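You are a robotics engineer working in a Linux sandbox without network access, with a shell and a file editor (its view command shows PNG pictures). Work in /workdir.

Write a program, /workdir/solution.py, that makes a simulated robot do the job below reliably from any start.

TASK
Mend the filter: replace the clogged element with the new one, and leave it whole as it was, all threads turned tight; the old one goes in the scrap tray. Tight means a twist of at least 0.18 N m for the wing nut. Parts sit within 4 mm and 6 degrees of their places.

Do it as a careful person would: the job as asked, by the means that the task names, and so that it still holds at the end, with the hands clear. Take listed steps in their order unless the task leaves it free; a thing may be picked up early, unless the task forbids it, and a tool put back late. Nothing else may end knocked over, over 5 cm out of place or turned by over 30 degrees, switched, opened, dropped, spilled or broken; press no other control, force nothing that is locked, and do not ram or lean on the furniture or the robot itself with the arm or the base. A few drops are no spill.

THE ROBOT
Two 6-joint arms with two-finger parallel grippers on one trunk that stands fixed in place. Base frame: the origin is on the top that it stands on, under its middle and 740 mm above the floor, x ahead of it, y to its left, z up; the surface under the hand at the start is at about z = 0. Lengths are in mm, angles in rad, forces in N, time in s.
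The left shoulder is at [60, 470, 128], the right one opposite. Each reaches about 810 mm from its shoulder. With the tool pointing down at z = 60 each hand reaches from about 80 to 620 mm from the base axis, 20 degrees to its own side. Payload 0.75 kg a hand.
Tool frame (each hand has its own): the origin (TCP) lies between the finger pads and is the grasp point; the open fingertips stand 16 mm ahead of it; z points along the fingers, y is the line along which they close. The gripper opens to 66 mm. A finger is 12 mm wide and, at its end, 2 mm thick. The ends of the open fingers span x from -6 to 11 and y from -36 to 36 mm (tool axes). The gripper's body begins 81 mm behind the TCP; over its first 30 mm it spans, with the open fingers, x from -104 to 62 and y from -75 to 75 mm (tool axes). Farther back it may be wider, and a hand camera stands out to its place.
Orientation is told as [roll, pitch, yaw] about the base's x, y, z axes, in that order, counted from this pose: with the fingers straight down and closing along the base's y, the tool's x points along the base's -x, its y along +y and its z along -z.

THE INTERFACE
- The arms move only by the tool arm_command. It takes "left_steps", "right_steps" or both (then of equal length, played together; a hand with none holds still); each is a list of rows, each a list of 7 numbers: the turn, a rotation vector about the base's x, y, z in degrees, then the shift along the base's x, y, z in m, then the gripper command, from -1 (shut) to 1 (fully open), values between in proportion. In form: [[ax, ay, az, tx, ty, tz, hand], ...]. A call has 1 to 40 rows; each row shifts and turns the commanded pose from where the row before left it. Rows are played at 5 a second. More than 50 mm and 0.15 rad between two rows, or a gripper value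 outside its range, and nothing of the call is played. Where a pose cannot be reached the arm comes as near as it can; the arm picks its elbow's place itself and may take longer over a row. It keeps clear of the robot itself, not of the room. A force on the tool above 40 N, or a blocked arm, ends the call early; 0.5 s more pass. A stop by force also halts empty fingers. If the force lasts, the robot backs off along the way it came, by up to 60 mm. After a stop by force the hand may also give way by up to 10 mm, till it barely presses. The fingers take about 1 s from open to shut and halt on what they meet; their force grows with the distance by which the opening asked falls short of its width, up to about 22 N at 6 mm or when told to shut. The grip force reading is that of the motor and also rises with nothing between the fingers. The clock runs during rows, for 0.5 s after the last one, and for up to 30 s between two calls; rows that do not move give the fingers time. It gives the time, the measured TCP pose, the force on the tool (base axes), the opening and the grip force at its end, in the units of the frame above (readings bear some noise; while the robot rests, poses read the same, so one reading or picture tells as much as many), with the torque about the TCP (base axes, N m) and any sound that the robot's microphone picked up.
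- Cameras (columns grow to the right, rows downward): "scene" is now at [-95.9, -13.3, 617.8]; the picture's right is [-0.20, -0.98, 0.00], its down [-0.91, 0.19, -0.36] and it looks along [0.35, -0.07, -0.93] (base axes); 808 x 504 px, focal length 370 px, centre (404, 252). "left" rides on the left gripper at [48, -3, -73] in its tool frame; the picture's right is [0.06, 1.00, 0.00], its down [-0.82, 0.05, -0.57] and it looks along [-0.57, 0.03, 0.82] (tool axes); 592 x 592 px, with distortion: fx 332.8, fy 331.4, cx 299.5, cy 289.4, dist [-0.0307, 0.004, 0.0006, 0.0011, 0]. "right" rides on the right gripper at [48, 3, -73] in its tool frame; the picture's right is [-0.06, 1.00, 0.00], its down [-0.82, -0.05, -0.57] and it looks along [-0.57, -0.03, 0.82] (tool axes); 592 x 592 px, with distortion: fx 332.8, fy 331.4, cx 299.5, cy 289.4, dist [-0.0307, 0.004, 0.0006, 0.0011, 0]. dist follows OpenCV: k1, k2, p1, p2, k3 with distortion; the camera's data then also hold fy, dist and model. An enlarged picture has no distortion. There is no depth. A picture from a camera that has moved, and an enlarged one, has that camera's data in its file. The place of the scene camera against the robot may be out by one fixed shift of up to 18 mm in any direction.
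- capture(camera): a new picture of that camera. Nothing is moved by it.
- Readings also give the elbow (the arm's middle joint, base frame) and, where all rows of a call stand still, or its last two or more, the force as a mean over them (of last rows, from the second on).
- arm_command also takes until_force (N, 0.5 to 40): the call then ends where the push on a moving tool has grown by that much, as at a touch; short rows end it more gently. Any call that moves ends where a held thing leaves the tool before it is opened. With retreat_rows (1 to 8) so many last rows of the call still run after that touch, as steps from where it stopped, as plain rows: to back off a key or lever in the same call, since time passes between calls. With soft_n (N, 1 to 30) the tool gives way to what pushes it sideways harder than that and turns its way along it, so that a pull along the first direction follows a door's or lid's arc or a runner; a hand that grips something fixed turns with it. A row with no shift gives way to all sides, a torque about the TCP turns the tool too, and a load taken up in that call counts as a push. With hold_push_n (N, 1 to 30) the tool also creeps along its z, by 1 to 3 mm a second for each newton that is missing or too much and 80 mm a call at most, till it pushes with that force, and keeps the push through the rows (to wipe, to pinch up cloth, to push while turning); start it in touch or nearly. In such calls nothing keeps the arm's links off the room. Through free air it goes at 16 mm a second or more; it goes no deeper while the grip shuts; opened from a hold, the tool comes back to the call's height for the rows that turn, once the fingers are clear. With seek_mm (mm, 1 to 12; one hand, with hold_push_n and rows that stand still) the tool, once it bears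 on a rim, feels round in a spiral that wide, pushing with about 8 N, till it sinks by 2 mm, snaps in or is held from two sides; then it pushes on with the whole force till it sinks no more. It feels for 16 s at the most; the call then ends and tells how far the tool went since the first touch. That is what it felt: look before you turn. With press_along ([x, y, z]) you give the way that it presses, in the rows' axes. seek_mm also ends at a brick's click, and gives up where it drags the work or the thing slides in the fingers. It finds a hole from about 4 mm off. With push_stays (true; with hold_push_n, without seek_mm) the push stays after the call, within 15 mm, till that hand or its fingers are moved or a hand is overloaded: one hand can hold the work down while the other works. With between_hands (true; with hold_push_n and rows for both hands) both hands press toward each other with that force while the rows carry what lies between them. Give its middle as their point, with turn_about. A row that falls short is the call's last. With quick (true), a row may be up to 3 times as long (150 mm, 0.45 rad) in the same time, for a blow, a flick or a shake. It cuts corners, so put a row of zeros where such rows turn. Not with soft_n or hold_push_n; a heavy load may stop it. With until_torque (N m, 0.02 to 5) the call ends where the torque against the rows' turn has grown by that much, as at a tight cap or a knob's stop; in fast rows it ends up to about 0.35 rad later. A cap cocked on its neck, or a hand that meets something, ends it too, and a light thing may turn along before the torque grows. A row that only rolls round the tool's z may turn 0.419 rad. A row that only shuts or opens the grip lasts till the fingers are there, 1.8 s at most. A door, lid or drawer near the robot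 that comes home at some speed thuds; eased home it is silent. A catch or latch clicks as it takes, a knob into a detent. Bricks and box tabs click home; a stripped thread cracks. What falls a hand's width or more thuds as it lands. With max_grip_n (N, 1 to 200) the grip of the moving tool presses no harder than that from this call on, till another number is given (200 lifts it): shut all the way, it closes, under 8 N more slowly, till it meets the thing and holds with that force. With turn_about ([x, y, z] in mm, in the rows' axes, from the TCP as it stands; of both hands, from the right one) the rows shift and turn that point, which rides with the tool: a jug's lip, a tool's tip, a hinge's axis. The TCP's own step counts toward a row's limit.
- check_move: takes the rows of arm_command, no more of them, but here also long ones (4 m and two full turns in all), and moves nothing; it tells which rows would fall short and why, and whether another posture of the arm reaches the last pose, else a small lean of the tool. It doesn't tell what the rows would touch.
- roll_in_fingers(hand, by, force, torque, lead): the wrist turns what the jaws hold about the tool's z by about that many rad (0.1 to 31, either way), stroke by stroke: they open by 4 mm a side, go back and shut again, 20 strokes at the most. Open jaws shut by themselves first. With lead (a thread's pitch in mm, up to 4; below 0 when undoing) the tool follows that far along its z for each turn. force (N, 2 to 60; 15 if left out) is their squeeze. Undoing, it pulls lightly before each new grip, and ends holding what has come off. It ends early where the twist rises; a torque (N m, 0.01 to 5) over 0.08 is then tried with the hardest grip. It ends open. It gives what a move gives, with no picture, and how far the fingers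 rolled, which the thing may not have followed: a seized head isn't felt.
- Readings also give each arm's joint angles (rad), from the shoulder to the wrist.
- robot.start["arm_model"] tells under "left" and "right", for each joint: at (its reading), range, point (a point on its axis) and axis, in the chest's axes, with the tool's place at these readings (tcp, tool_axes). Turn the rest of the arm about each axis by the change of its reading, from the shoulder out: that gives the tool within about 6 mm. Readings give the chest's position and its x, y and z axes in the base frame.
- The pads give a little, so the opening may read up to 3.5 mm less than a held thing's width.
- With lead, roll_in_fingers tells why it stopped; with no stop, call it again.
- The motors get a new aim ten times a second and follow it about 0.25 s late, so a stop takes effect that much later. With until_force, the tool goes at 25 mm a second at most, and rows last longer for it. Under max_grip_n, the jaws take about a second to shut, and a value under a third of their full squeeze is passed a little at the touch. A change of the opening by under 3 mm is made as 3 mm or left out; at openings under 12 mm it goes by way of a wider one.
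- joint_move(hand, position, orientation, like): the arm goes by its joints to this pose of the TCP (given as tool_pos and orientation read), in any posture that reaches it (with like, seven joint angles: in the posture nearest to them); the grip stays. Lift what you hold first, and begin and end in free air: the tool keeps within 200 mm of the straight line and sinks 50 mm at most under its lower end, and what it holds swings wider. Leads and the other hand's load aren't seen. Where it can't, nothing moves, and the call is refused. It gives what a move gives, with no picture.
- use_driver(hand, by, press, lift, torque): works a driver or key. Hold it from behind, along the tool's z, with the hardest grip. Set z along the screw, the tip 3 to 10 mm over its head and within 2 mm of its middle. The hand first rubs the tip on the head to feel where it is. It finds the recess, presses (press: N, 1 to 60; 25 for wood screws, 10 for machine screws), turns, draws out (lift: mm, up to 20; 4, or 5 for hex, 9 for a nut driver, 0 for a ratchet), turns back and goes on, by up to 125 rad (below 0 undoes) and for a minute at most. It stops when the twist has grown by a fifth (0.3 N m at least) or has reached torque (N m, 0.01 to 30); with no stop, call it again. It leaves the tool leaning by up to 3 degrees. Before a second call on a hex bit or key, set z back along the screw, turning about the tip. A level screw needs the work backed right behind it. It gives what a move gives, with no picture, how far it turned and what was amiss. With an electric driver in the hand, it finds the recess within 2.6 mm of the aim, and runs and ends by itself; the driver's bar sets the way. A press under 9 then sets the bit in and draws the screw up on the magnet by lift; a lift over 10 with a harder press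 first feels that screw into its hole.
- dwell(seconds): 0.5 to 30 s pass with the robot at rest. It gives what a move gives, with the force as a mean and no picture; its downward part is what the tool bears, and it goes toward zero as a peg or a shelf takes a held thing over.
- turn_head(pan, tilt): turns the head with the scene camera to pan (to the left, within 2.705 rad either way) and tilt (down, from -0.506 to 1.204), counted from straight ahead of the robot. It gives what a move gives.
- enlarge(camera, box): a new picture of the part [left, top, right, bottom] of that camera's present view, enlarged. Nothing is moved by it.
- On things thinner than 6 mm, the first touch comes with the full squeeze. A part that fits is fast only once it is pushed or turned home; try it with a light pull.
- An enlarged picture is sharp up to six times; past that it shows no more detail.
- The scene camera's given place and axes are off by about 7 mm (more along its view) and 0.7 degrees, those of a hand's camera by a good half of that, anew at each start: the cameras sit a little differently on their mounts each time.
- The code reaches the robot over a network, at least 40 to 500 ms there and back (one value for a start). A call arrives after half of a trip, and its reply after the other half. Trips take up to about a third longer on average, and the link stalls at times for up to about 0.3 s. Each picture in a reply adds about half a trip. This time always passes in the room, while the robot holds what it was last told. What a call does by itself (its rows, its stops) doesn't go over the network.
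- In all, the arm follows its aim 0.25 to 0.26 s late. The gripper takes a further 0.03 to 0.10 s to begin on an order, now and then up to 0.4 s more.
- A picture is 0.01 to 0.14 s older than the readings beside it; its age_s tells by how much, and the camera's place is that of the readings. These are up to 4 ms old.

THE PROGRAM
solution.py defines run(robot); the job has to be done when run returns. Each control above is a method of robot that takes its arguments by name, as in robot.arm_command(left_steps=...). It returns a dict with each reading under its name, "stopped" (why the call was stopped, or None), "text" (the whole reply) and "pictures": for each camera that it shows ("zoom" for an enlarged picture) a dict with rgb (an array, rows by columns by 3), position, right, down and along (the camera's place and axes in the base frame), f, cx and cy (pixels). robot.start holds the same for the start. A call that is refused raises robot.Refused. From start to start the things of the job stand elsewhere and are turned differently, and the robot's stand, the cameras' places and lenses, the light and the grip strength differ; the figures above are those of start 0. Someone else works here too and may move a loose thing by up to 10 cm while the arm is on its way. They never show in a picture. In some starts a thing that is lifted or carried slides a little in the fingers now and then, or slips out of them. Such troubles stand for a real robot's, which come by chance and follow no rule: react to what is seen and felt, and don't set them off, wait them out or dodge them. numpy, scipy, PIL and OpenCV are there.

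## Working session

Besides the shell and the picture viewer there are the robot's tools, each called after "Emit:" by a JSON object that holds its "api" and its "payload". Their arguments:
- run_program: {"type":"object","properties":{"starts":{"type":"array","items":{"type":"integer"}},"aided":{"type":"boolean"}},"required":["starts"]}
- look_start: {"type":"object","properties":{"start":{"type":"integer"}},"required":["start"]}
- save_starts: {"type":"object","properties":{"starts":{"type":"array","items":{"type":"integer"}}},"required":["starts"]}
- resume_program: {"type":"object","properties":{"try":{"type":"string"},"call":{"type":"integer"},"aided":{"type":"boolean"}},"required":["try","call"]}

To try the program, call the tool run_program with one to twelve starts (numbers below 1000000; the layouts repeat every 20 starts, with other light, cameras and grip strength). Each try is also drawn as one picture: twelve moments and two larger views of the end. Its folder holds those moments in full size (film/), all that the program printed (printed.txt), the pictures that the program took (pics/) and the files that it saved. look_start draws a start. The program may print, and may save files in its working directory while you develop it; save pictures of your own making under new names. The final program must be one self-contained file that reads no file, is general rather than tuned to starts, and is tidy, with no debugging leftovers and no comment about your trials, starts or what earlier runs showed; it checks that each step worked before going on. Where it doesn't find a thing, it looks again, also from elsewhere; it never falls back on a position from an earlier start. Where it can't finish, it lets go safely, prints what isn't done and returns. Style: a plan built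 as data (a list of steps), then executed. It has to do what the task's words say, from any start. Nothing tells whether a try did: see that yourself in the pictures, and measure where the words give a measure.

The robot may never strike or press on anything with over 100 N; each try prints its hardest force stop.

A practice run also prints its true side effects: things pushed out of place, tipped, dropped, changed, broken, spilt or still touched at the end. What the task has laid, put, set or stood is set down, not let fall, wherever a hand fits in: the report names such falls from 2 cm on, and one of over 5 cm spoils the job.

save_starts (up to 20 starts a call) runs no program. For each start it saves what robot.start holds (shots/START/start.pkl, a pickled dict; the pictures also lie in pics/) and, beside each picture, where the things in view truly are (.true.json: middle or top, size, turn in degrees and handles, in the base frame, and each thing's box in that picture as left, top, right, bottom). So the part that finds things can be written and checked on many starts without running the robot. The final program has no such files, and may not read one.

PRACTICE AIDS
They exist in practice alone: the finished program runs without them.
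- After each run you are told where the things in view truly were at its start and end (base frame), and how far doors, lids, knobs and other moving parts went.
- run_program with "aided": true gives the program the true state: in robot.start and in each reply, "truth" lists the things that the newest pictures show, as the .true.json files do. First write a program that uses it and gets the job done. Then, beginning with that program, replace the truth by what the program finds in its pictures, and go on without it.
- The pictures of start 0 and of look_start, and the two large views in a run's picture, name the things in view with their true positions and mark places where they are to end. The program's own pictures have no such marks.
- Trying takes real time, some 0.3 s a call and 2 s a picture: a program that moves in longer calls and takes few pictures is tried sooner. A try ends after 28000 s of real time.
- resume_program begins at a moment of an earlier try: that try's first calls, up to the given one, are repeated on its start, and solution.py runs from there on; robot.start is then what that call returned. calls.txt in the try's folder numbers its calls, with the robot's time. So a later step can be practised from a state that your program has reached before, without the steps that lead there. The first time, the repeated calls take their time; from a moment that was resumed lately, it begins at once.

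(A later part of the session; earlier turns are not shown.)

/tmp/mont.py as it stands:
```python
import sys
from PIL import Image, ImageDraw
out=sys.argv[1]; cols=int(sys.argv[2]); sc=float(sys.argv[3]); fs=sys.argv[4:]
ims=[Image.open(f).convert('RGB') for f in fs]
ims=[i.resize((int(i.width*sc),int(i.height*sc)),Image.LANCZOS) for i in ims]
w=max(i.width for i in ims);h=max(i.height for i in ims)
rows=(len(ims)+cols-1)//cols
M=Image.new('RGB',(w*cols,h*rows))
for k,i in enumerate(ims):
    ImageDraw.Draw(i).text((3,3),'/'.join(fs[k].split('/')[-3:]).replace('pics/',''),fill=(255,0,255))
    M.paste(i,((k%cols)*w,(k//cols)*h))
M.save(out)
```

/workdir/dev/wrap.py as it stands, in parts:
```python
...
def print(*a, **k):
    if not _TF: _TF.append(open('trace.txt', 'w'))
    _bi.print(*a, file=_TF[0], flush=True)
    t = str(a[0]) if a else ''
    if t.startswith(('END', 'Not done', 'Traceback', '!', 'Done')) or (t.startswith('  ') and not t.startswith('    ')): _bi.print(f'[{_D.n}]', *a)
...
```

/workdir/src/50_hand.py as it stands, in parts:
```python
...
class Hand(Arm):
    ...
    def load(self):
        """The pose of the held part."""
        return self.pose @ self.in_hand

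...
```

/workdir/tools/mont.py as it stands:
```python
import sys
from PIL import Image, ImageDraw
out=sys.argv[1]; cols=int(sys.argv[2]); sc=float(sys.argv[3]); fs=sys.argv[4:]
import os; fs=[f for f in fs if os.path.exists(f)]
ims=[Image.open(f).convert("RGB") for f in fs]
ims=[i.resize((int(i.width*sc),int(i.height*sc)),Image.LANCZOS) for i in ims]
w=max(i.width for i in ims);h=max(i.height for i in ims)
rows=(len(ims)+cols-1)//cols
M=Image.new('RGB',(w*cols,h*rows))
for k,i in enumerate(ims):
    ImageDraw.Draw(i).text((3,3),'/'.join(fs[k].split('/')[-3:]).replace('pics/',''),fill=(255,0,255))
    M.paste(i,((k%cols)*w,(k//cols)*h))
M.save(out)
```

```bash
cd /workdir && sed -n 1520,1830p solution.py
```

```text
        self.check_grip(hand)

    def take(self, part, grip):
        hand = self.approach(part, grip)
        if part.fallen and part.small:
            hand.go(hand.pose.shifted(-UP * 4), step=2, free=False)
        self.pinch(hand, part)
        self.lift(hand, part, hand.pose, grip.last_lean)
        return hand

    def nudge(self, part):
        """Pushes a part out of a tight spot, and looks where it has got to."""
        start, push = self.bench.way_out(part)
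        hand = self.approach(part, start)
        part.forget()
        hand.go(hand.pose.shifted(push), step=5, free=False, until_force=20)
        self.let_go(hand, 0)
        self.find(part)

    def pick_up(self, part):
        """Takes a part so that it can go to its goal; if need be, first frees it, stands it up or passes it on."""
        for _ in range(8):
            grip = self.bench.way_on(part, part.pose)
            if grip and not part.fallen:
                return self.take(part, grip)
            grip = grip or self.bench.any_grip(part)
            if grip:
                self.set_aside(self.take(part, grip))
            else:
                self.nudge(part)
        raise Trouble(f"the {part.name} cannot be brought to its place")

    # -------- putting

    def hover_over_goal(self, hand, height):
        """Carries the held part to so many mm above its goal."""
        part = hand.held
        best = self.bench.handiest(hand, part, part.tool_poses(self.bench.goal_of(part), hand.lean, True))
        if best is None:
            raise Trouble(f"there is no room to put the {part.name} down")
        self.travel(hand, best[1].shifted(UP * height))

    def set_down(self, hand, spot):
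        part, pose = hand.held, hand.laying(spot, hand.pose.yaw)
        hand.settle(pose.shifted(UP * 14), 4, 4, step=15)
        touched = any(hand.touch_down(pose.shifted(-UP * depth)) for depth in (14, 28, 42))
        self.feel_grip(hand)
        if not touched or hand.pose.p[2] > pose.p[2] + 12:
            raise Trouble(f"the {part.name} did not come down on its place")
        self.bench.note(part, hand.load)
        self.let_go(hand)
        if hand.lean in ALL_LEANS:
            self.sight(hand, part, 12)

    def set_aside(self, hand):
        """Puts the held part on a bare spot of the table, if possible one from which it can go on."""
        for _ in range(4):
            landing = self.bench.landing(hand, onward=True) or self.bench.landing(hand, onward=False)
            if landing is None:
                self.bench.bad_spots.clear()
                break
            spot, pose = landing
            self.bench.bad_spots.append(spot)
            self.travel(hand, pose.shifted(UP * 80))
            if self.is_bare(hand, spot):
                self.set_down(hand, spot)
                self.bench.bad_spots.pop()
                return
        raise Trouble(f"there is no free place for the {hand.held.name}")

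    def line_up(self, hand, height):
        """Holds the part upright on the stud's axis, with its foot at a height."""
        place = self.bench.filter.p + UP * height
        for _ in range(5):
            self.check_grip(hand, self.pin(hand, 12))
            load = hand.load
            if apart(load(UP * hand.held.hollow), place) < 0.6 and abs(load.p[2] - height) < 2.5 and load.tilt < 1.5:
                return
            hand.settle(hand.holding_at(place), 0.5, 2.0, step=8)

    def slide_on(self, hand):
        """Lowers the held part over the stud until it stands on its seat, or the nut on its thread."""
        part = hand.held
        seat = self.bench.seat_of(part).p + UP * THREAD_LENGTH * part.winged

        def lowered():
            hand.ease_to(hand.holding_at(seat - UP * 4))
            self.feel_grip(hand)
            return hand.load.p[2] < seat[2] + 3

        def felt_into_place():
            hand.send([], still=3, hold_push_n=8, seek_mm=3, press_along=[0, 0, -1])
            down = lowered()
            self.check_grip(hand, self.pin(hand, 12))
            return down and hand.load.tilt < 10

        self.hover_over_goal(hand, STUD_TOP + 20 - part.seat)
        for _ in range(3):
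            for height in sorted({STUD_TOP + 6, STUD_TOP + 6 - part.hollow}, reverse=True):
                self.line_up(hand, height)
            if lowered() or felt_into_place():
                return self.bench.note(part, standing(seat, hand.load.yaw))
            hand.go(hand.pose.shifted(UP * (STUD_TOP + 8 - hand.load.p[2])), step=7, free=False)
        raise Trouble(f"the {part.name} does not go down over the stud")

    # -------- turning the nut

    def reach_for_nut(self, nut):
        return self.approach(nut, self.bench.route(nut, nut.pose, None, [0]))

    def grip_hub(self, hand, nut, way):
        """Rolls the open fingers to where a half turn that way begins, and shuts them between the wings."""
        middle = -way * hand.roll_sign * np.pi / 2
        for _ in range(3):
            self.sight(hand, nut, 6)
            square = wrap(nut.pose.yaw + np.pi / 2 - hand.pose.yaw, np.pi) * hand.roll_sign + hand.joints[5]
            by = (middle + wrap(square - middle + 0.15 * np.sign(middle), np.pi) - 0.15 * np.sign(middle)
                  - hand.joints[5]) * hand.roll_sign
            if abs(by) < 0.3:
                break
            hand.roll(by)
        hand.settle(tool_pose(nut.grip_point(nut.pose), hand.pose.yaw + by), 1.2, 1.5, step=6)
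        self.pinch(hand, nut)
        hand.relax()

    def roll_back(self, hand, way):
        hand.set_opening(FULL_OPENING)
        hand.make_command_known()
        hand.roll(-way * np.pi)

    def twist_home(self, hand, friction):
        """Turns the gripped nut on in small steps until it is firm; tells whether it is."""
        for _ in range(24):
            if hand.twist - friction > FIRM or -hand.joints[5] * hand.roll_sign > ROLL_LIMIT - 0.03:
                break
            hand.turn_on(-0.05)
        return hand.twist - friction > FIRM

    # -------- the steps of the plan

    def ready_cameras(self):
        for hand in self.hands:
            self.rest(hand)
            for _ in range(3):
                hand.find_lens()
                if hand.lens_share > SURE_SHARE:
                    break
                hand.roll(hand.inwards * 0.7)

    def survey(self):
        bench, cover = self.bench, self.bench.parts["cover"]
        self.stand_clear()
        bench.filter = bench.leaflet = None
        for part in bench.parts.values():
            part.forget()
        cover_on = placed(cover.shape, standing(UP * cover.seat))
        found = self.find_fixture(BASE + cover_on, "blue", FIXTURE_YAWS, marked=cover_on)
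        if found is None:
            raise Trouble("the filter is not to be seen")
        bench.scene_shift = bench.scene_shift - UP * found.p[2]
        bench.filter = standing(found.p * LEVEL, found.yaw)
        for name in ("clogged element", "spring", "cover", "wing nut"):
            bench.note(bench.parts[name], bench.seat_of(bench.parts[name]))
        bench.overview = next(self.head_cameras())()
        bench.leaflet = self.find_fixture(LEAFLET, "paper", np.radians(np.arange(-40, 41, 10)), beyond=found.p[0])
        self.find_tray()
        self.find(bench.parts["new element"])

    def unscrew(self, nut):
        """Turns the nut until it rises no more and follows a light pull, then puts it aside."""
        self.find(nut)
        if nut.place != "filter":
            return
        hand, heights = self.reach_for_nut(nut), []
        for _ in range(MOST_STROKES):
            self.grip_hub(hand, nut, 1)
            heights.append(nut.pose.p[2] - nut.seat)
            if len(heights) > 3 and heights[-1] > THREAD_LENGTH / 2 and heights[-1] - heights[-4] < 0.9:
                gripped_at = hand.pose
                if hand.ease_to(gripped_at.shifted(UP * 11)) and hand.pull < 11:
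                    self.lift(hand, nut, gripped_at, 0)
                    return self.set_aside(hand)
                hand.relax()
            hand.roll(np.pi)
            self.roll_back(hand, 1)
        raise Trouble("the wing nut does not come free")

    def take_off(self, part):
        self.find(part)
        if part.place == "filter":
            self.set_aside(self.take(part, self.bench.any_grip(part)))

    def scrap(self, part):
        bench = self.bench
        self.find_tray()
        self.find(part)
        part.retakes -= 1
        if part.place == "tray" and (part.retakes < 0 or not bench.any_grip(part)):
            return
        hand = self.pick_up(part)
        self.hover_over_goal(hand, 80)
        view = hand.look(bench.tray(all_points(TRAY)), 80)
        self.check_grip(hand, view)
        found, share = locate(view, [(TRAY, bench.tray)] + hand.bodies, 0, [bench.tray], 80, [20, 20, 8, 2, 2, 15], UP * 30)
        if share < 0.4:
            raise Trouble("the scrap tray is not where it was")
        bench.tray = standing(found.p * LEVEL, found.yaw)
        hand.settle(hand.holding_at(bench.tray.p + UP * 60), 4, 8)
        self.set_down(hand, bench.goal_of(part).p)
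        if part.place != "tray":
            raise Trouble(f"the {part.name} is not in the scrap tray")

    def fit(self, part):
        self.find(part)
        if part.place != "filter":
            hand = self.pick_up(part)
            self.slide_on(hand)
            self.let_go(hand)
            self.sight(hand, part, 8)
        if not part.seated and not part.winged:
            self.take_off(part)
            raise Trouble(f"the {part.name} was not down on its seat")

    def tighten(self, nut):
        self.fit(nut)
        hand, free_twists = self.reach_for_nut(nut), [0.15]
        for _ in range(MOST_STROKES):
            self.grip_hub(hand, nut, -1)
            if not hand.roll(-np.pi, rate=0.15, until_torque=TIGHT):
                free_twists.append(hand.twist)
            elif self.twist_home(hand, np.median(free_twists)) and abs(hand.opening - nut.width) < 6:
                break
            self.roll_back(hand, -1)
        else:
            raise Trouble("the wing nut does not get tight")
        self.let_go(hand)
        self.sight(hand, nut, 8)
        if not nut.seated:
            raise Trouble("the wing nut is stuck above its seat")

    def stand_clear(self):
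        for hand in self.hands:
            self.rest(hand)

    # -------- when something has gone wrong

    def make_safe(self):
        """Puts what is held on the table, and opens the fingers."""
        for hand in self.hands:
            if hand.held:
                self.set_aside(hand)
            elif hand.opening < FULL_OPENING - 2:
                self.let_go(hand, hand.opening + 12)

    def let_go_where_it_is(self):
        """Lowers what is still held onto whatever is under it."""
        for hand in self.hands:
            if hand.held:
                hand.touch_down(hand.pose.shifted(-UP * (hand.held.underside(hand.load)[2] + 10)))
                self.let_go(hand)


# ---------------------------------------------------------------- the plan

ATTEMPTS = 14
PLAN = [
    ("get the hands' cameras ready", Job.ready_cameras, []),
    ("look over the bench", Job.survey, []),
    ("unscrew the wing nut", Job.unscrew, ["wing nut"]),
    ("take the cover off", Job.take_off, ["cover"]),
    ("take the spring off", Job.take_off, ["spring"]),
    ("put the clogged element in the scrap tray", Job.scrap, ["clogged element"]),
    ("fit the new element", Job.fit, ["new element"]),
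    ("put the spring back", Job.fit, ["spring"]),
    ("put the cover back", Job.fit, ["cover"]),
    ("put the wing nut on", Job.fit, ["wing nut"]),
    ("tighten the wing nut", Job.tighten, ["wing nut"]),
    ("take the hands clear", Job.stand_clear, []),
]


def carry_out(job, action, names, first=Job.make_safe):
    """Tries a step until it has worked; tells whether it has."""
    for _ in range(ATTEMPTS):
        try:
            first(job)
            action(job, *(job.bench.parts[name] for name in names))
            return True
        except Trouble as trouble:
            print(f"  {trouble}")
    return False


def run(robot):
    job = Job(robot)
    for number, (title, action, names) in enumerate(PLAN):
        print(title)
        if not carry_out(job, action, names):
            print("Not done: " + "; ".join(title for title, _, _ in PLAN[number:]))
            if not carry_out(job, Job.stand_clear, []):
                carry_out(job, Job.stand_clear, [], first=Job.let_go_where_it_is)
            return
    print("Done: the filter is mended.")
```

Emit:
{"api": "run_program", "payload": {"starts": [131,132,133,134,135,136,137,138,139,140,141,142]}}

```text
start 131: the program ran to its end; ended at 744 s after 526 calls; force stops 0; side effects: none; picture: runs/034_start131/film.png
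truly, at the start (base frame, mm): new element middle [105.0, -238.0, 33.0], turned 90.0 degrees; filter cover middle [200.0, 0.0, 110.0], turned -90.0 degrees; wing nut middle [200.0, 0.0, 156.0], turned -90.0 degrees; scrap tray top [200.0, 270.0, 4.0], turned -90.0 degrees; diesel filter leaflet middle [454.0, -115.0, 133.0], turned -92.0 degrees; scrap tray middle [200.0, 270.0, 15.0], turned -90.0 degrees
truly, at the end (base frame, mm): filter cover middle [200.0, 0.0, 110.0], turned -90.0 degrees; wing nut middle [200.0, 0.0, 156.0], turned -88.0 degrees; clogged element middle [200.0, 270.0, 37.0], turned -75.0 degrees; scrap tray top [200.0, 270.0, 4.0], turned -90.0 degrees; scrap tray middle [200.0, 270.0, 15.0], turned -90.0 degrees; spray can middle [510.0, 560.0, 100.0], turned -90.0 degrees; fuel filter box middle [520.0, -455.0, 45.0], turned -93.0 degrees
get the hands' cameras ready
look over the bench
unscrew the wing nut
take the cover off
take the spring off
put the clogged element in the scrap tray
fit the new element
put the spring back
put the cover back
put the wing nut on
tighten the wing nut
take the hands clear
Done: the filter is mended.

start 132: the program ran to its end; ended at 886 s after 633 calls; force stops 0; side effects: none; picture: runs/034_start132/film.png
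truly, at the start (base frame, mm): new element middle [46.0, -91.0, 33.0], turned -7.0 degrees; filter cover middle [200.0, 0.0, 110.0], turned -90.0 degrees; wing nut middle [200.0, 0.0, 156.0], turned -90.0 degrees; scrap tray top [200.0, 270.0, 4.0], turned -90.0 degrees; scrap tray middle [200.0, 270.0, 15.0], turned -90.0 degrees; fuel filter box middle [520.0, -455.0, 45.0], turned -93.0 degrees; fuel filter box middle [510.0, -550.0, 45.0], turned -85.0 degrees; diesel filter leaflet middle [429.0, -109.0, 133.0], turned -81.0 degrees
truly, at the end (base frame, mm): filter cover middle [200.0, -1.0, 110.0], turned -89.0 degrees; wing nut middle [200.0, 0.0, 156.0], turned -90.0 degrees; clogged element middle [201.0, 271.0, 37.0], turned -80.0 degrees; scrap tray top [200.0, 270.0, 4.0], turned -90.0 degrees; scrap tray middle [200.0, 270.0, 15.0], turned -90.0 degrees; spray can middle [510.0, 560.0, 100.0], turned -90.0 degrees; fuel filter box middle [520.0, -455.0, 45.0], turned -93.0 degrees
get the hands' cameras ready
look over the bench
unscrew the wing nut
  the wing nut has slipped out of the fingers
take the cover off
take the spring off
put the clogged element in the scrap tray
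  the clogged element has slipped out of the fingers
fit the new element
put the spring back
put the cover back
put the wing nut on
tighten the wing nut
take the hands clear
Done: the filter is mended.

start 133: the program ran to its end; ended at 787 s after 534 calls; force stops 0; side effects: none; picture: runs/034_start133/film.png
truly, at the start (base frame, mm): new element middle [160.0, -169.0, 33.0], turned -84.0 degrees; filter cover middle [300.0, -100.0, 110.0], turned -90.0 degrees; wing nut middle [300.0, -100.0, 156.0], turned -90.0 degrees; scrap tray top [300.0, 170.0, 4.0], turned -90.0 degrees; diesel filter leaflet middle [524.0, -84.0, 133.0], turned -101.0 degrees; spray can middle [610.0, 460.0, 100.0], turned -90.0 degrees; scrap tray middle [300.0, 170.0, 15.0], turned -90.0 degrees
truly, at the end (base frame, mm): filter cover middle [301.0, -100.0, 110.0], turned -75.0 degrees; wing nut middle [300.0, -100.0, 156.0], turned 45.0 degrees; clogged element middle [302.0, 169.0, 37.0], turned -45.0 degrees; scrap tray top [300.0, 170.0, 4.0], turned -90.0 degrees; scrap tray middle [300.0, 170.0, 15.0], turned -90.0 degrees
get the hands' cameras ready
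look over the bench
unscrew the wing nut
take the cover off
take the spring off
put the clogged element in the scrap tray
fit the new element
put the spring back
put the cover back
put the wing nut on
tighten the wing nut
take the hands clear
Done: the filter is mended.

start 134: the program ran to its end; ended at 771 s after 561 calls; force stops 0; side effects: none; picture: runs/034_start134/film.png
truly, at the start (base frame, mm): new element middle [266.0, -226.0, 33.0], turned 0.0 degrees; filter cover middle [350.0, -50.0, 110.0], turned -90.0 degrees; wing nut middle [350.0, -50.0, 156.0], turned -90.0 degrees; scrap tray top [350.0, 220.0, 4.0], turned -90.0 degrees; scrap tray middle [350.0, 220.0, 15.0], turned -90.0 degrees; diesel filter leaflet middle [593.0, 45.0, 133.0], turned -87.0 degrees
truly, at the end (base frame, mm): filter cover middle [350.0, -50.0, 110.0], turned -90.0 degrees; wing nut middle [350.0, -50.0, 156.0], turned 46.0 degrees; clogged element middle [349.0, 219.0, 37.0], turned -60.0 degrees; scrap tray top [350.0, 220.0, 4.0], turned -90.0 degrees; scrap tray middle [350.0, 220.0, 15.0], turned -90.0 degrees
get the hands' cameras ready
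look over the bench
unscrew the wing nut
take the cover off
take the spring off
put the clogged element in the scrap tray
fit the new element
put the spring back
put the cover back
put the wing nut on
tighten the wing nut
take the hands clear
Done: the filter is mended.

start 135: the program ran to its end; ended at 727 s after 491 calls; force stops 0; side effects: none; picture: runs/034_start135/film.png
truly, at the start (base frame, mm): new element middle [268.0, -185.0, 33.0], turned 78.0 degrees; filter cover middle [300.0, -50.0, 110.0], turned -90.0 degrees; wing nut middle [300.0, -50.0, 156.0], turned -90.0 degrees; scrap tray top [300.0, 220.0, 4.0], turned -90.0 degrees; scrap tray middle [300.0, 220.0, 15.0], turned -90.0 degrees; diesel filter leaflet middle [513.0, -111.0, 133.0], turned -84.0 degrees
truly, at the end (base frame, mm): new element middle [300.0, -51.0, 73.0], turned 94.0 degrees; filter cover middle [300.0, -50.0, 110.0], turned -90.0 degrees; wing nut middle [300.0, -50.0, 156.0], turned 32.0 degrees; clogged element middle [304.0, 216.0, 37.0], turned -74.0 degrees; scrap tray top [300.0, 220.0, 4.0], turned -90.0 degrees; scrap tray middle [300.0, 220.0, 15.0], turned -90.0 degrees
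get the hands' cameras ready
look over the bench
unscrew the wing nut
take the cover off
take the spring off
put the clogged element in the scrap tray
fit the new element
put the spring back
put the cover back
put the wing nut on
tighten the wing nut
take the hands clear
Done: the filter is mended.

start 136: the program ran to its end; ended at 847 s after 554 calls; force stops 0; side effects: none; picture: runs/034_start136/film.png
truly, at the start (base frame, mm): new element middle [190.0, -188.0, 33.0], turned -71.0 degrees; filter cover middle [350.0, -50.0, 110.0], turned -90.0 degrees; wing nut middle [350.0, -50.0, 156.0], turned -90.0 degrees; scrap tray top [350.0, 220.0, 4.0], turned -90.0 degrees; scrap tray middle [350.0, 220.0, 15.0], turned -90.0 degrees; diesel filter leaflet middle [563.0, -16.0, 133.0], turned -89.0 degrees
truly, at the end (base frame, mm): new element middle [351.0, -50.0, 73.0], turned -71.0 degrees; filter cover middle [350.0, -50.0, 110.0], turned -89.0 degrees; wing nut middle [350.0, -50.0, 156.0], turned -134.0 degrees; clogged element middle [355.0, 220.0, 37.0], turned -74.0 degrees; scrap tray top [350.0, 220.0, 4.0], turned -90.0 degrees; scrap tray middle [350.0, 220.0, 15.0], turned -90.0 degrees
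get the hands' cameras ready
look over the bench
unscrew the wing nut
take the cover off
take the spring off
put the clogged element in the scrap tray
fit the new element
put the spring back
put the cover back
put the wing nut on
tighten the wing nut
take the hands clear
Done: the filter is mended.

start 137: the program ran to its end; ended at 849 s after 530 calls; force stops 0; side effects: none; picture: runs/034_start137/film.png
truly, at the start (base frame, mm): new element middle [122.0, -128.0, 33.0], turned -46.0 degrees; filter cover middle [200.0, 0.0, 110.0], turned -90.0 degrees; wing nut middle [200.0, 0.0, 156.0], turned -90.0 degrees; scrap tray top [200.0, 270.0, 4.0], turned -90.0 degrees; diesel filter leaflet middle [416.0, -118.0, 133.0], turned -90.0 degrees; scrap tray middle [200.0, 270.0, 15.0], turned -90.0 degrees
truly, at the end (base frame, mm): filter cover middle [200.0, 0.0, 110.0], turned -91.0 degrees; wing nut middle [200.0, 0.0, 156.0], turned 64.0 degrees; clogged element middle [200.0, 272.0, 37.0], turned -62.0 degrees; scrap tray top [200.0, 270.0, 4.0], turned -90.0 degrees; scrap tray middle [200.0, 270.0, 15.0], turned -90.0 degrees; spray can middle [510.0, 560.0, 100.0], turned -90.0 degrees; fuel filter box middle [520.0, -455.0, 45.0], turned -93.0 degrees; fuel filter box middle [510.0, -550.0, 45.0], turned -85.0 degrees
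get the hands' cameras ready
look over the bench
unscrew the wing nut
take the cover off
  the cover has slipped out of the fingers
take the spring off
put the clogged element in the scrap tray
fit the new element
put the spring back
put the cover back
put the wing nut on
tighten the wing nut
take the hands clear
Done: the filter is mended.

start 138: the program ran to its end; ended at 748 s after 488 calls; force stops 0; side effects: none; picture: runs/034_start138/film.png
truly, at the start (base frame, mm): new element middle [271.0, -183.0, 33.0], turned 34.0 degrees; filter cover middle [250.0, -50.0, 110.0], turned -90.0 degrees; wing nut middle [250.0, -50.0, 156.0], turned -90.0 degrees; scrap tray top [250.0, 220.0, 4.0], turned -90.0 degrees; diesel filter leaflet middle [479.0, -20.0, 133.0], turned -91.0 degrees; scrap tray middle [250.0, 220.0, 15.0], turned -90.0 degrees
truly, at the end (base frame, mm): new element middle [252.0, -50.0, 73.0], turned -27.0 degrees; filter cover middle [251.0, -50.0, 110.0], turned -88.0 degrees; wing nut middle [250.0, -50.0, 156.0], turned 46.0 degrees; clogged element middle [252.0, 217.0, 37.0], turned -60.0 degrees; scrap tray top [250.0, 220.0, 4.0], turned -90.0 degrees; scrap tray middle [250.0, 220.0, 15.0], turned -90.0 degrees; spray can middle [560.0, 510.0, 100.0], turned -90.0 degrees
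get the hands' cameras ready
look over the bench
unscrew the wing nut
take the cover off
take the spring off
put the clogged element in the scrap tray
fit the new element
put the spring back
put the cover back
put the wing nut on
tighten the wing nut
take the hands clear
Done: the filter is mended.

start 139: the program ran to its end; ended at 865 s after 537 calls; force stops 0; side effects: none; picture: runs/034_start139/film.png
truly, at the start (base frame, mm): new element middle [154.0, -323.0, 33.0], turned -74.0 degrees; filter cover middle [200.0, 0.0, 110.0], turned -90.0 degrees; wing nut middle [200.0, 0.0, 156.0], turned -90.0 degrees; scrap tray top [200.0, 270.0, 4.0], turned -90.0 degrees; diesel filter leaflet middle [455.0, -123.0, 133.0], turned -90.0 degrees; scrap tray middle [200.0, 270.0, 15.0], turned -90.0 degrees; fuel filter box middle [520.0, -455.0, 45.0], turned -93.0 degrees
truly, at the end (base frame, mm): filter cover middle [201.0, 0.0, 110.0], turned -84.0 degrees; wing nut middle [200.0, 0.0, 156.0], turned 87.0 degrees; clogged element middle [202.0, 272.0, 37.0], turned -75.0 degrees; scrap tray top [200.0, 270.0, 4.0], turned -90.0 degrees; scrap tray middle [200.0, 270.0, 15.0], turned -90.0 degrees; spray can middle [510.0, 560.0, 100.0], turned -90.0 degrees; fuel filter box middle [520.0, -455.0, 45.0], turned -93.0 degrees
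get the hands' cameras ready
look over the bench
unscrew the wing nut
take the cover off
take the spring off
put the clogged element in the scrap tray
fit the new element
  the new element has slipped out of the fingers
put the spring back
put the cover back
put the wing nut on
tighten the wing nut
take the hands clear
Done: the filter is mended.

start 140: the program ran to its end; ended at 749 s after 521 calls; force stops 0; side effects: none; picture: runs/034_start140/film.png
truly, at the start (base frame, mm): new element middle [42.0, -318.0, 33.0], turned 135.0 degrees; filter cover middle [150.0, -100.0, 110.0], turned -90.0 degrees; wing nut middle [150.0, -100.0, 156.0], turned -90.0 degrees; scrap tray top [150.0, 170.0, 4.0], turned -90.0 degrees; spray can middle [460.0, 460.0, 100.0], turned -90.0 degrees; diesel filter leaflet middle [363.0, -208.0, 133.0], turned -81.0 degrees; fuel filter box middle [470.0, -555.0, 45.0], turned -93.0 degrees; fuel filter box middle [460.0, -650.0, 45.0], turned -85.0 degrees
truly, at the end (base frame, mm): filter cover middle [150.0, -100.0, 110.0], turned -90.0 degrees; wing nut middle [150.0, -100.0, 156.0], turned -117.0 degrees; clogged element middle [152.0, 164.0, 37.0], turned -91.0 degrees; spray can middle [460.0, 460.0, 100.0], turned -90.0 degrees; diesel filter leaflet middle [363.0, -208.0, 133.0], turned -81.0 degrees; fuel filter box middle [470.0, -555.0, 45.0], turned -93.0 degrees; scrap tray middle [150.0, 170.0, 15.0], turned -90.0 degrees; fuel filter box middle [460.0, -650.0, 45.0], turned -85.0 degrees
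get the hands' cameras ready
look over the bench
unscrew the wing nut
take the cover off
take the spring off
put the clogged element in the scrap tray
fit the new element
put the spring back
put the cover back
put the wing nut on
tighten the wing nut
take the hands clear
Done: the filter is mended.

start 141: the program ran to its end; ended at 806 s after 542 calls; force stops 0; side effects: none; picture: runs/034_start141/film.png
truly, at the start (base frame, mm): new element middle [141.0, -156.0, 33.0], turned 17.0 degrees; filter cover middle [150.0, 0.0, 110.0], turned -90.0 degrees; wing nut middle [150.0, 0.0, 156.0], turned -90.0 degrees; scrap tray top [150.0, 270.0, 4.0], turned -90.0 degrees; fuel filter box middle [470.0, -455.0, 45.0], turned -93.0 degrees; fuel filter box middle [460.0, -550.0, 45.0], turned -85.0 degrees; scrap tray middle [150.0, 270.0, 15.0], turned -90.0 degrees; diesel filter leaflet middle [385.0, -85.0, 133.0], turned -89.0 degrees
truly, at the end (base frame, mm): filter cover middle [150.0, 0.0, 110.0], turned -91.0 degrees; wing nut middle [150.0, 0.0, 156.0], turned -108.0 degrees; clogged element middle [152.0, 269.0, 37.0], turned -89.0 degrees; scrap tray top [150.0, 270.0, 4.0], turned -90.0 degrees; scrap tray middle [150.0, 270.0, 15.0], turned -90.0 degrees; spray can middle [460.0, 560.0, 100.0], turned -90.0 degrees; fuel filter box middle [470.0, -455.0, 45.0], turned -93.0 degrees; fuel filter box middle [460.0, -550.0, 45.0], turned -85.0 degrees
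get the hands' cameras ready
look over the bench
unscrew the wing nut
take the cover off
take the spring off
put the clogged element in the scrap tray
fit the new element
put the spring back
put the cover back
put the wing nut on
  the wing nut is not where it was
tighten the wing nut
take the hands clear
Done: the filter is mended.

start 142: the program ran to its end; ended at 762 s after 529 calls; force stops 0; side effects: none; picture: runs/034_start142/film.png
truly, at the start (base frame, mm): new element middle [194.0, -181.0, 33.0], turned -36.0 degrees; filter cover middle [250.0, 100.0, 110.0], turned -90.0 degrees; wing nut middle [250.0, 100.0, 156.0], turned -90.0 degrees; scrap tray top [250.0, 370.0, 4.0], turned -90.0 degrees; scrap tray middle [250.0, 370.0, 15.0], turned -90.0 degrees; fuel filter box middle [560.0, -450.0, 45.0], turned -85.0 degrees; diesel filter leaflet middle [452.0, 42.0, 133.0], turned -80.0 degrees; fuel filter box middle [570.0, -355.0, 45.0], turned -93.0 degrees
truly, at the end (base frame, mm): filter cover middle [250.0, 100.0, 110.0], turned -90.0 degrees; wing nut middle [250.0, 100.0, 156.0], turned -104.0 degrees; clogged element middle [252.0, 372.0, 37.0], turned -59.0 degrees; scrap tray top [250.0, 370.0, 4.0], turned -90.0 degrees; scrap tray middle [250.0, 370.0, 15.0], turned -90.0 degrees
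get the hands' cameras ready
look over the bench
unscrew the wing nut
take the cover off
take the spring off
put the clogged element in the scrap tray
fit the new element
  the new element is not where it was
put the spring back
put the cover back
put the wing nut on
tighten the wing nut
take the hands clear
Done: the filter is mended.
```

```bash
cd /workdir && cp solution.py dev/final_v2.py && rm -rf /tmp/src_bak12 && cp -r src /tmp/src_bak12 && ls runs/034_start132 && for s in 131 132 133 134 135 136 137 138 139 140 141 142; do echo == $s; tail -12 runs/034_start$s/calls.txt | cut -c1-220 | head -4; done
```

```text
calls.txt
film
film.png
pics
printed.txt
solution.py
== 131
515 724.9 s arm_command
516 726.2 s arm_command
517 727.6 s arm_command
518 729.0 s arm_command
== 132
622 866.7 s arm_command
623 868.1 s arm_command
624 869.5 s arm_command
625 871.0 s arm_command
== 133
523 767.3 s arm_command
524 768.7 s arm_command
525 770.2 s arm_command
526 771.6 s arm_command
== 134
550 752.1 s arm_command
551 753.5 s arm_command
552 754.9 s arm_command
553 756.3 s arm_command
== 135
480 707.2 s arm_command
481 708.6 s arm_command
482 710.0 s arm_command
483 711.5 s arm_command
== 136
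543 826.6 s arm_command
544 828.1 s arm_command
545 829.6 s arm_command
546 831.2 s arm_command
== 137
519 828.7 s arm_command
520 830.2 s arm_command
521 831.7 s arm_command
522 833.2 s arm_command
== 138
477 728.3 s arm_command
478 729.7 s arm_command
479 731.2 s arm_command
480 732.6 s arm_command
== 139
526 845.0 s arm_command
527 846.6 s arm_command
528 848.1 s arm_command
529 849.6 s arm_command
== 140
510 729.7 s arm_command
511 731.1 s arm_command
512 732.5 s arm_command
513 733.9 s arm_command
== 141
531 786.9 s arm_command
532 788.3 s arm_command
533 789.6 s arm_command
534 791.0 s arm_command
== 142
518 742.7 s arm_command
519 744.1 s arm_command
520 745.5 s arm_command
521 746.9 s arm_command
```

View /workdir/runs/034_start132/film.png

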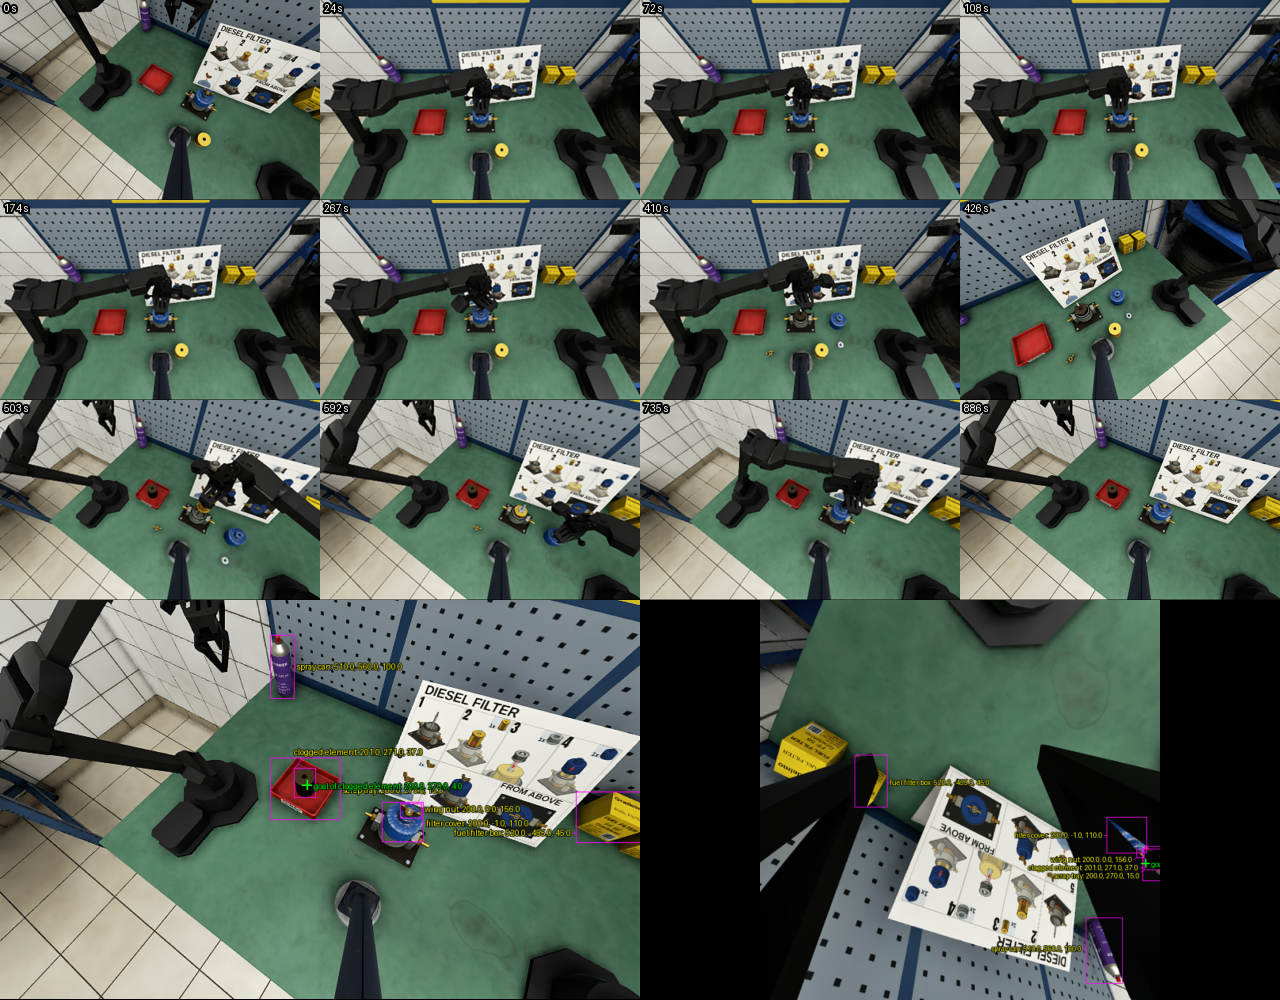

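```bash
cd /workdir && ls runs/034_start133/pics | grep png | wc -l && ls runs/034_start133/pics | grep png | head -20 && ls runs/034_start133/pics | grep png | tail -5; ls runs/034_start133/film
```

```text
112
000_left.png
000_right.png
000_scene.png
002_zoom.png
004_zoom.png
006_scene.png
007_zoom.png
008_scene.png
009_scene.png
010_zoom.png
011_scene.png
012_zoom.png
013_scene.png
014_zoom.png
017_zoom.png
019_zoom.png
025_zoom.png
026_zoom.png
029_zoom.png
041_zoom.png
541_zoom.png
550_zoom.png
557_zoom.png
565_zoom.png
584_zoom.png
00_0s.png
01_14s.png
02_51s.png
03_85s.png
04_127s.png
05_177s.png
06_281s.png
07_377s.png
08_492s.png
09_576s.png
10_674s.png
11_787s.png
```

```bash
cd /workdir && P=runs/034_start133/pics && python3 tools/mont.py /tmp/m.png 2 1.0 $P/010_zoom.png $P/007_zoom.png $P/025_zoom.png $P/584_zoom.png && python3 -c "
from PIL import Image; print(Image.open('/tmp/m.png').size)"
```

```text
(1616, 1184)
```

View /tmp/m.png

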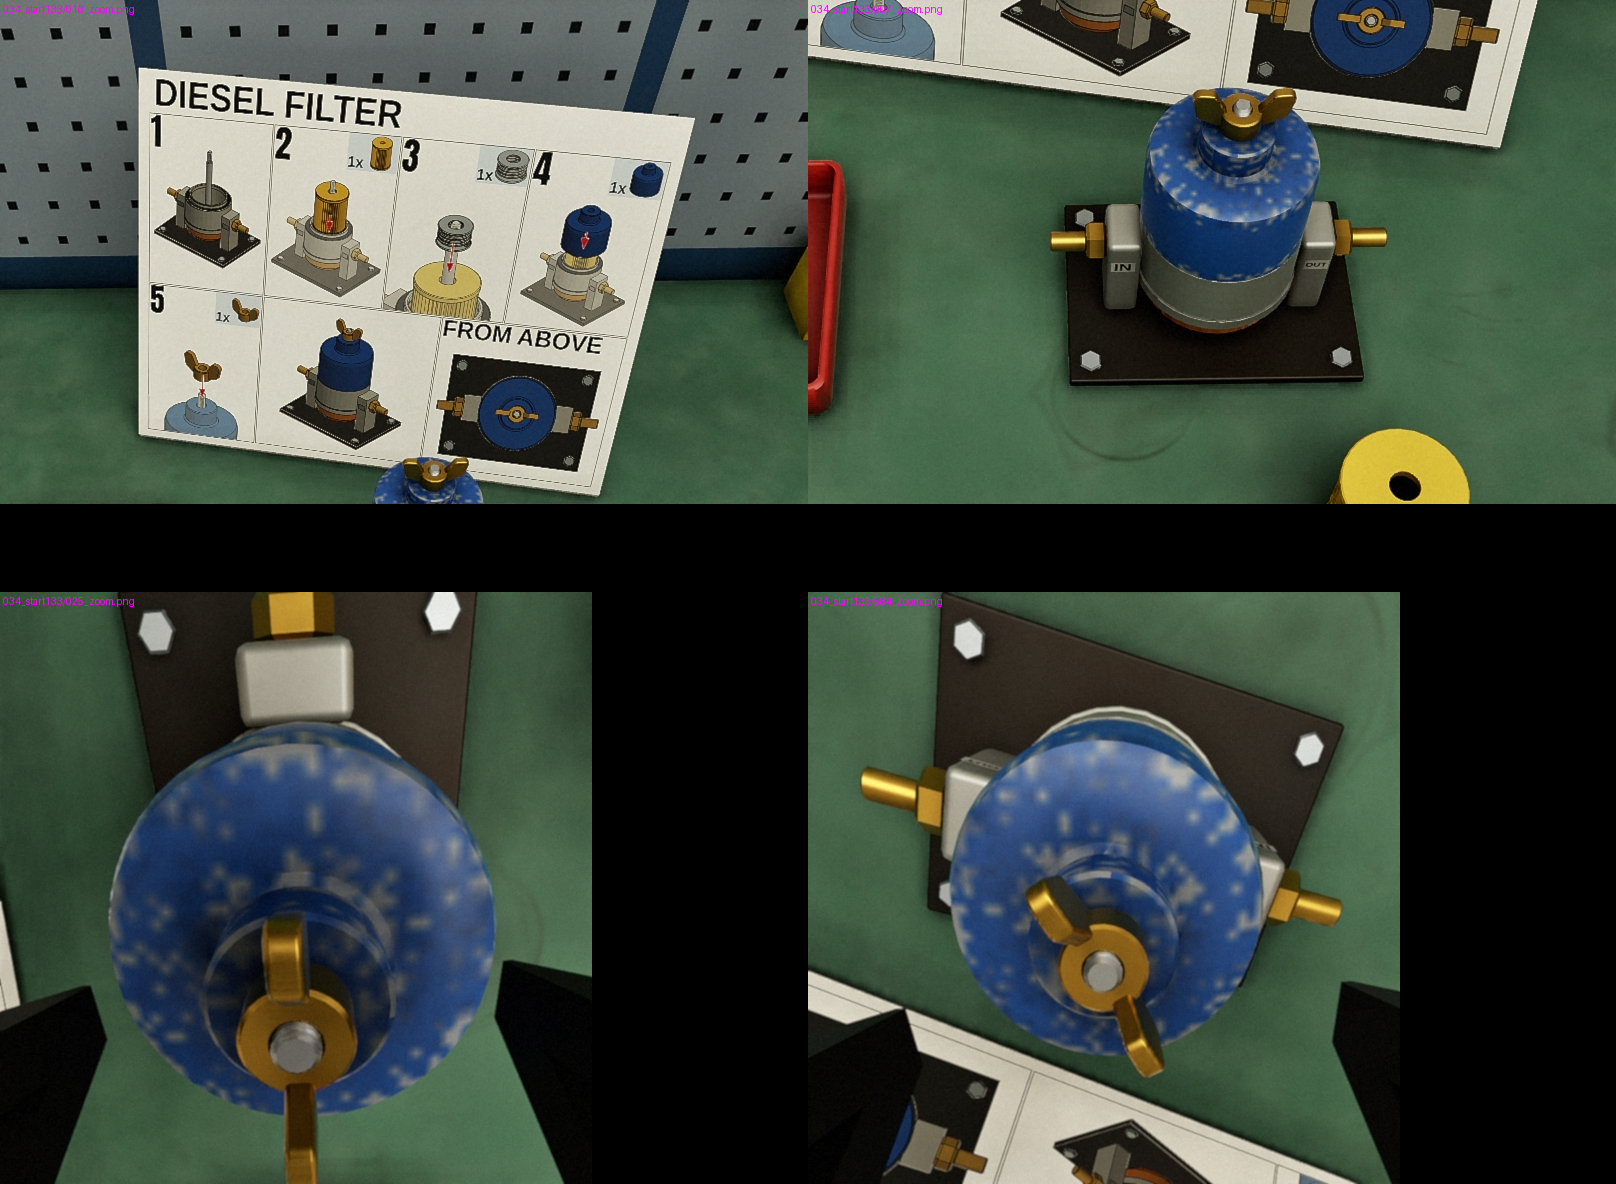

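```bash
cd /workdir && ls shots | head -3 && ls shots/0/pics 2>/dev/null; f=$(ls shots/*/pics/*scene*.true.json | head -1); echo $f; python3 -c "
import json,sys
for e in json.load(open('$f')): print(e)" 2>&1 | cut -c1-400 | head -30
```

```text
0
1
10
000_left.json
000_left.png
000_left.true.json
000_right.json
000_right.png
000_right.true.json
000_scene.json
000_scene.png
000_scene.true.json
shots/0/pics/000_scene.true.json
time_s
things
```

```bash
cd /workdir && python3 -c "
import json,sys
for e in json.load(open('shots/0/pics/000_scene.true.json'))['things']: print(e)" 2>&1 | cut -c1-500 | head -30; ls; ls tools dev
```

```text
{'name': 'new element', 'centre': [42.0, -318.0, 33.0], 'size': [55.0, 55.0, 66.0], 'yaw': 135.0, 'tilt': 0, 'foot_top_z': [0.0, 66.0], 'box': [547, 254, 599, 298]}
{'name': 'filter cover', 'centre': [150.0, -100.0, 110.0], 'size': [78.0, 78.0, 68.0], 'yaw': -90.0, 'tilt': 0, 'foot_top_z': [76.0, 144.0], 'box': [402, 196, 456, 256]}
{'name': 'wing nut', 'centre': [150.0, -100.0, 156.0], 'size': [45.0, 18.0, 24.0], 'yaw': -90.0, 'tilt': 0, 'foot_top_z': [144.0, 168.0], 'box': [415, 201, 447, 219]}
{'name': 'scrap tray', 'top': [150.0, 170.0, 4.0], 'size': [134.0, 124.0], 'yaw': -90.0}
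{'name': 'diesel filter leaflet', 'centre': [363.0, -208.0, 133.0], 'size': [420.0, 193.0, 265.0], 'yaw': -81.0, 'tilt': 0, 'foot_top_z': [0.0, 265.0], 'box': [314, 0, 588, 215]}
{'name': 'spray can', 'centre': [460.0, 460.0, 100.0], 'size': [60.0, 60.0, 200.0], 'yaw': -90.0, 'tilt': 0, 'foot_top_z': [0.0, 200.0], 'box': [9, 81, 129, 175]}
{'name': 'fuel filter box', 'centre': [470.0, -555.0, 45.0], 'size': [75.0, 75.0, 90.0], 'yaw': -93.0, 'tilt': 0, 'foot_top_z': [0.0, 90.0], 'box': [580, 20, 645, 88]}
dev
mk.sh
pics
runs
shots
solution.py
src
start0
tools
dev:
an.py
an2.py
an3.py
an4.py
an5.py
an6.py
arm_old.py
ba0.pkl
ba0.py
bot0.py
c1.pkl
c1.py
c2.pkl
c2.py
c3.pkl
c3.py
e1.py
e10.py
e2.py
e3.py
e4.py
e5.py
e6.py
e7.py
e8.py
e9.py
env.py
final_v1.py
final_v2.py
hand0.py
kin.py
lib0.py
m1.py
models0.py
plan.py
snap.py
t1.py
t2.py
t3.py
t4.py
t5.py
util.py
wrap.py
x_body.py
x_drop.py
x_drop2.py
x_drop3.py
x_lean.py
x_survey.py
x_tq.py

tools:
lg.py
mont.py
pic.py
tr.sh
```

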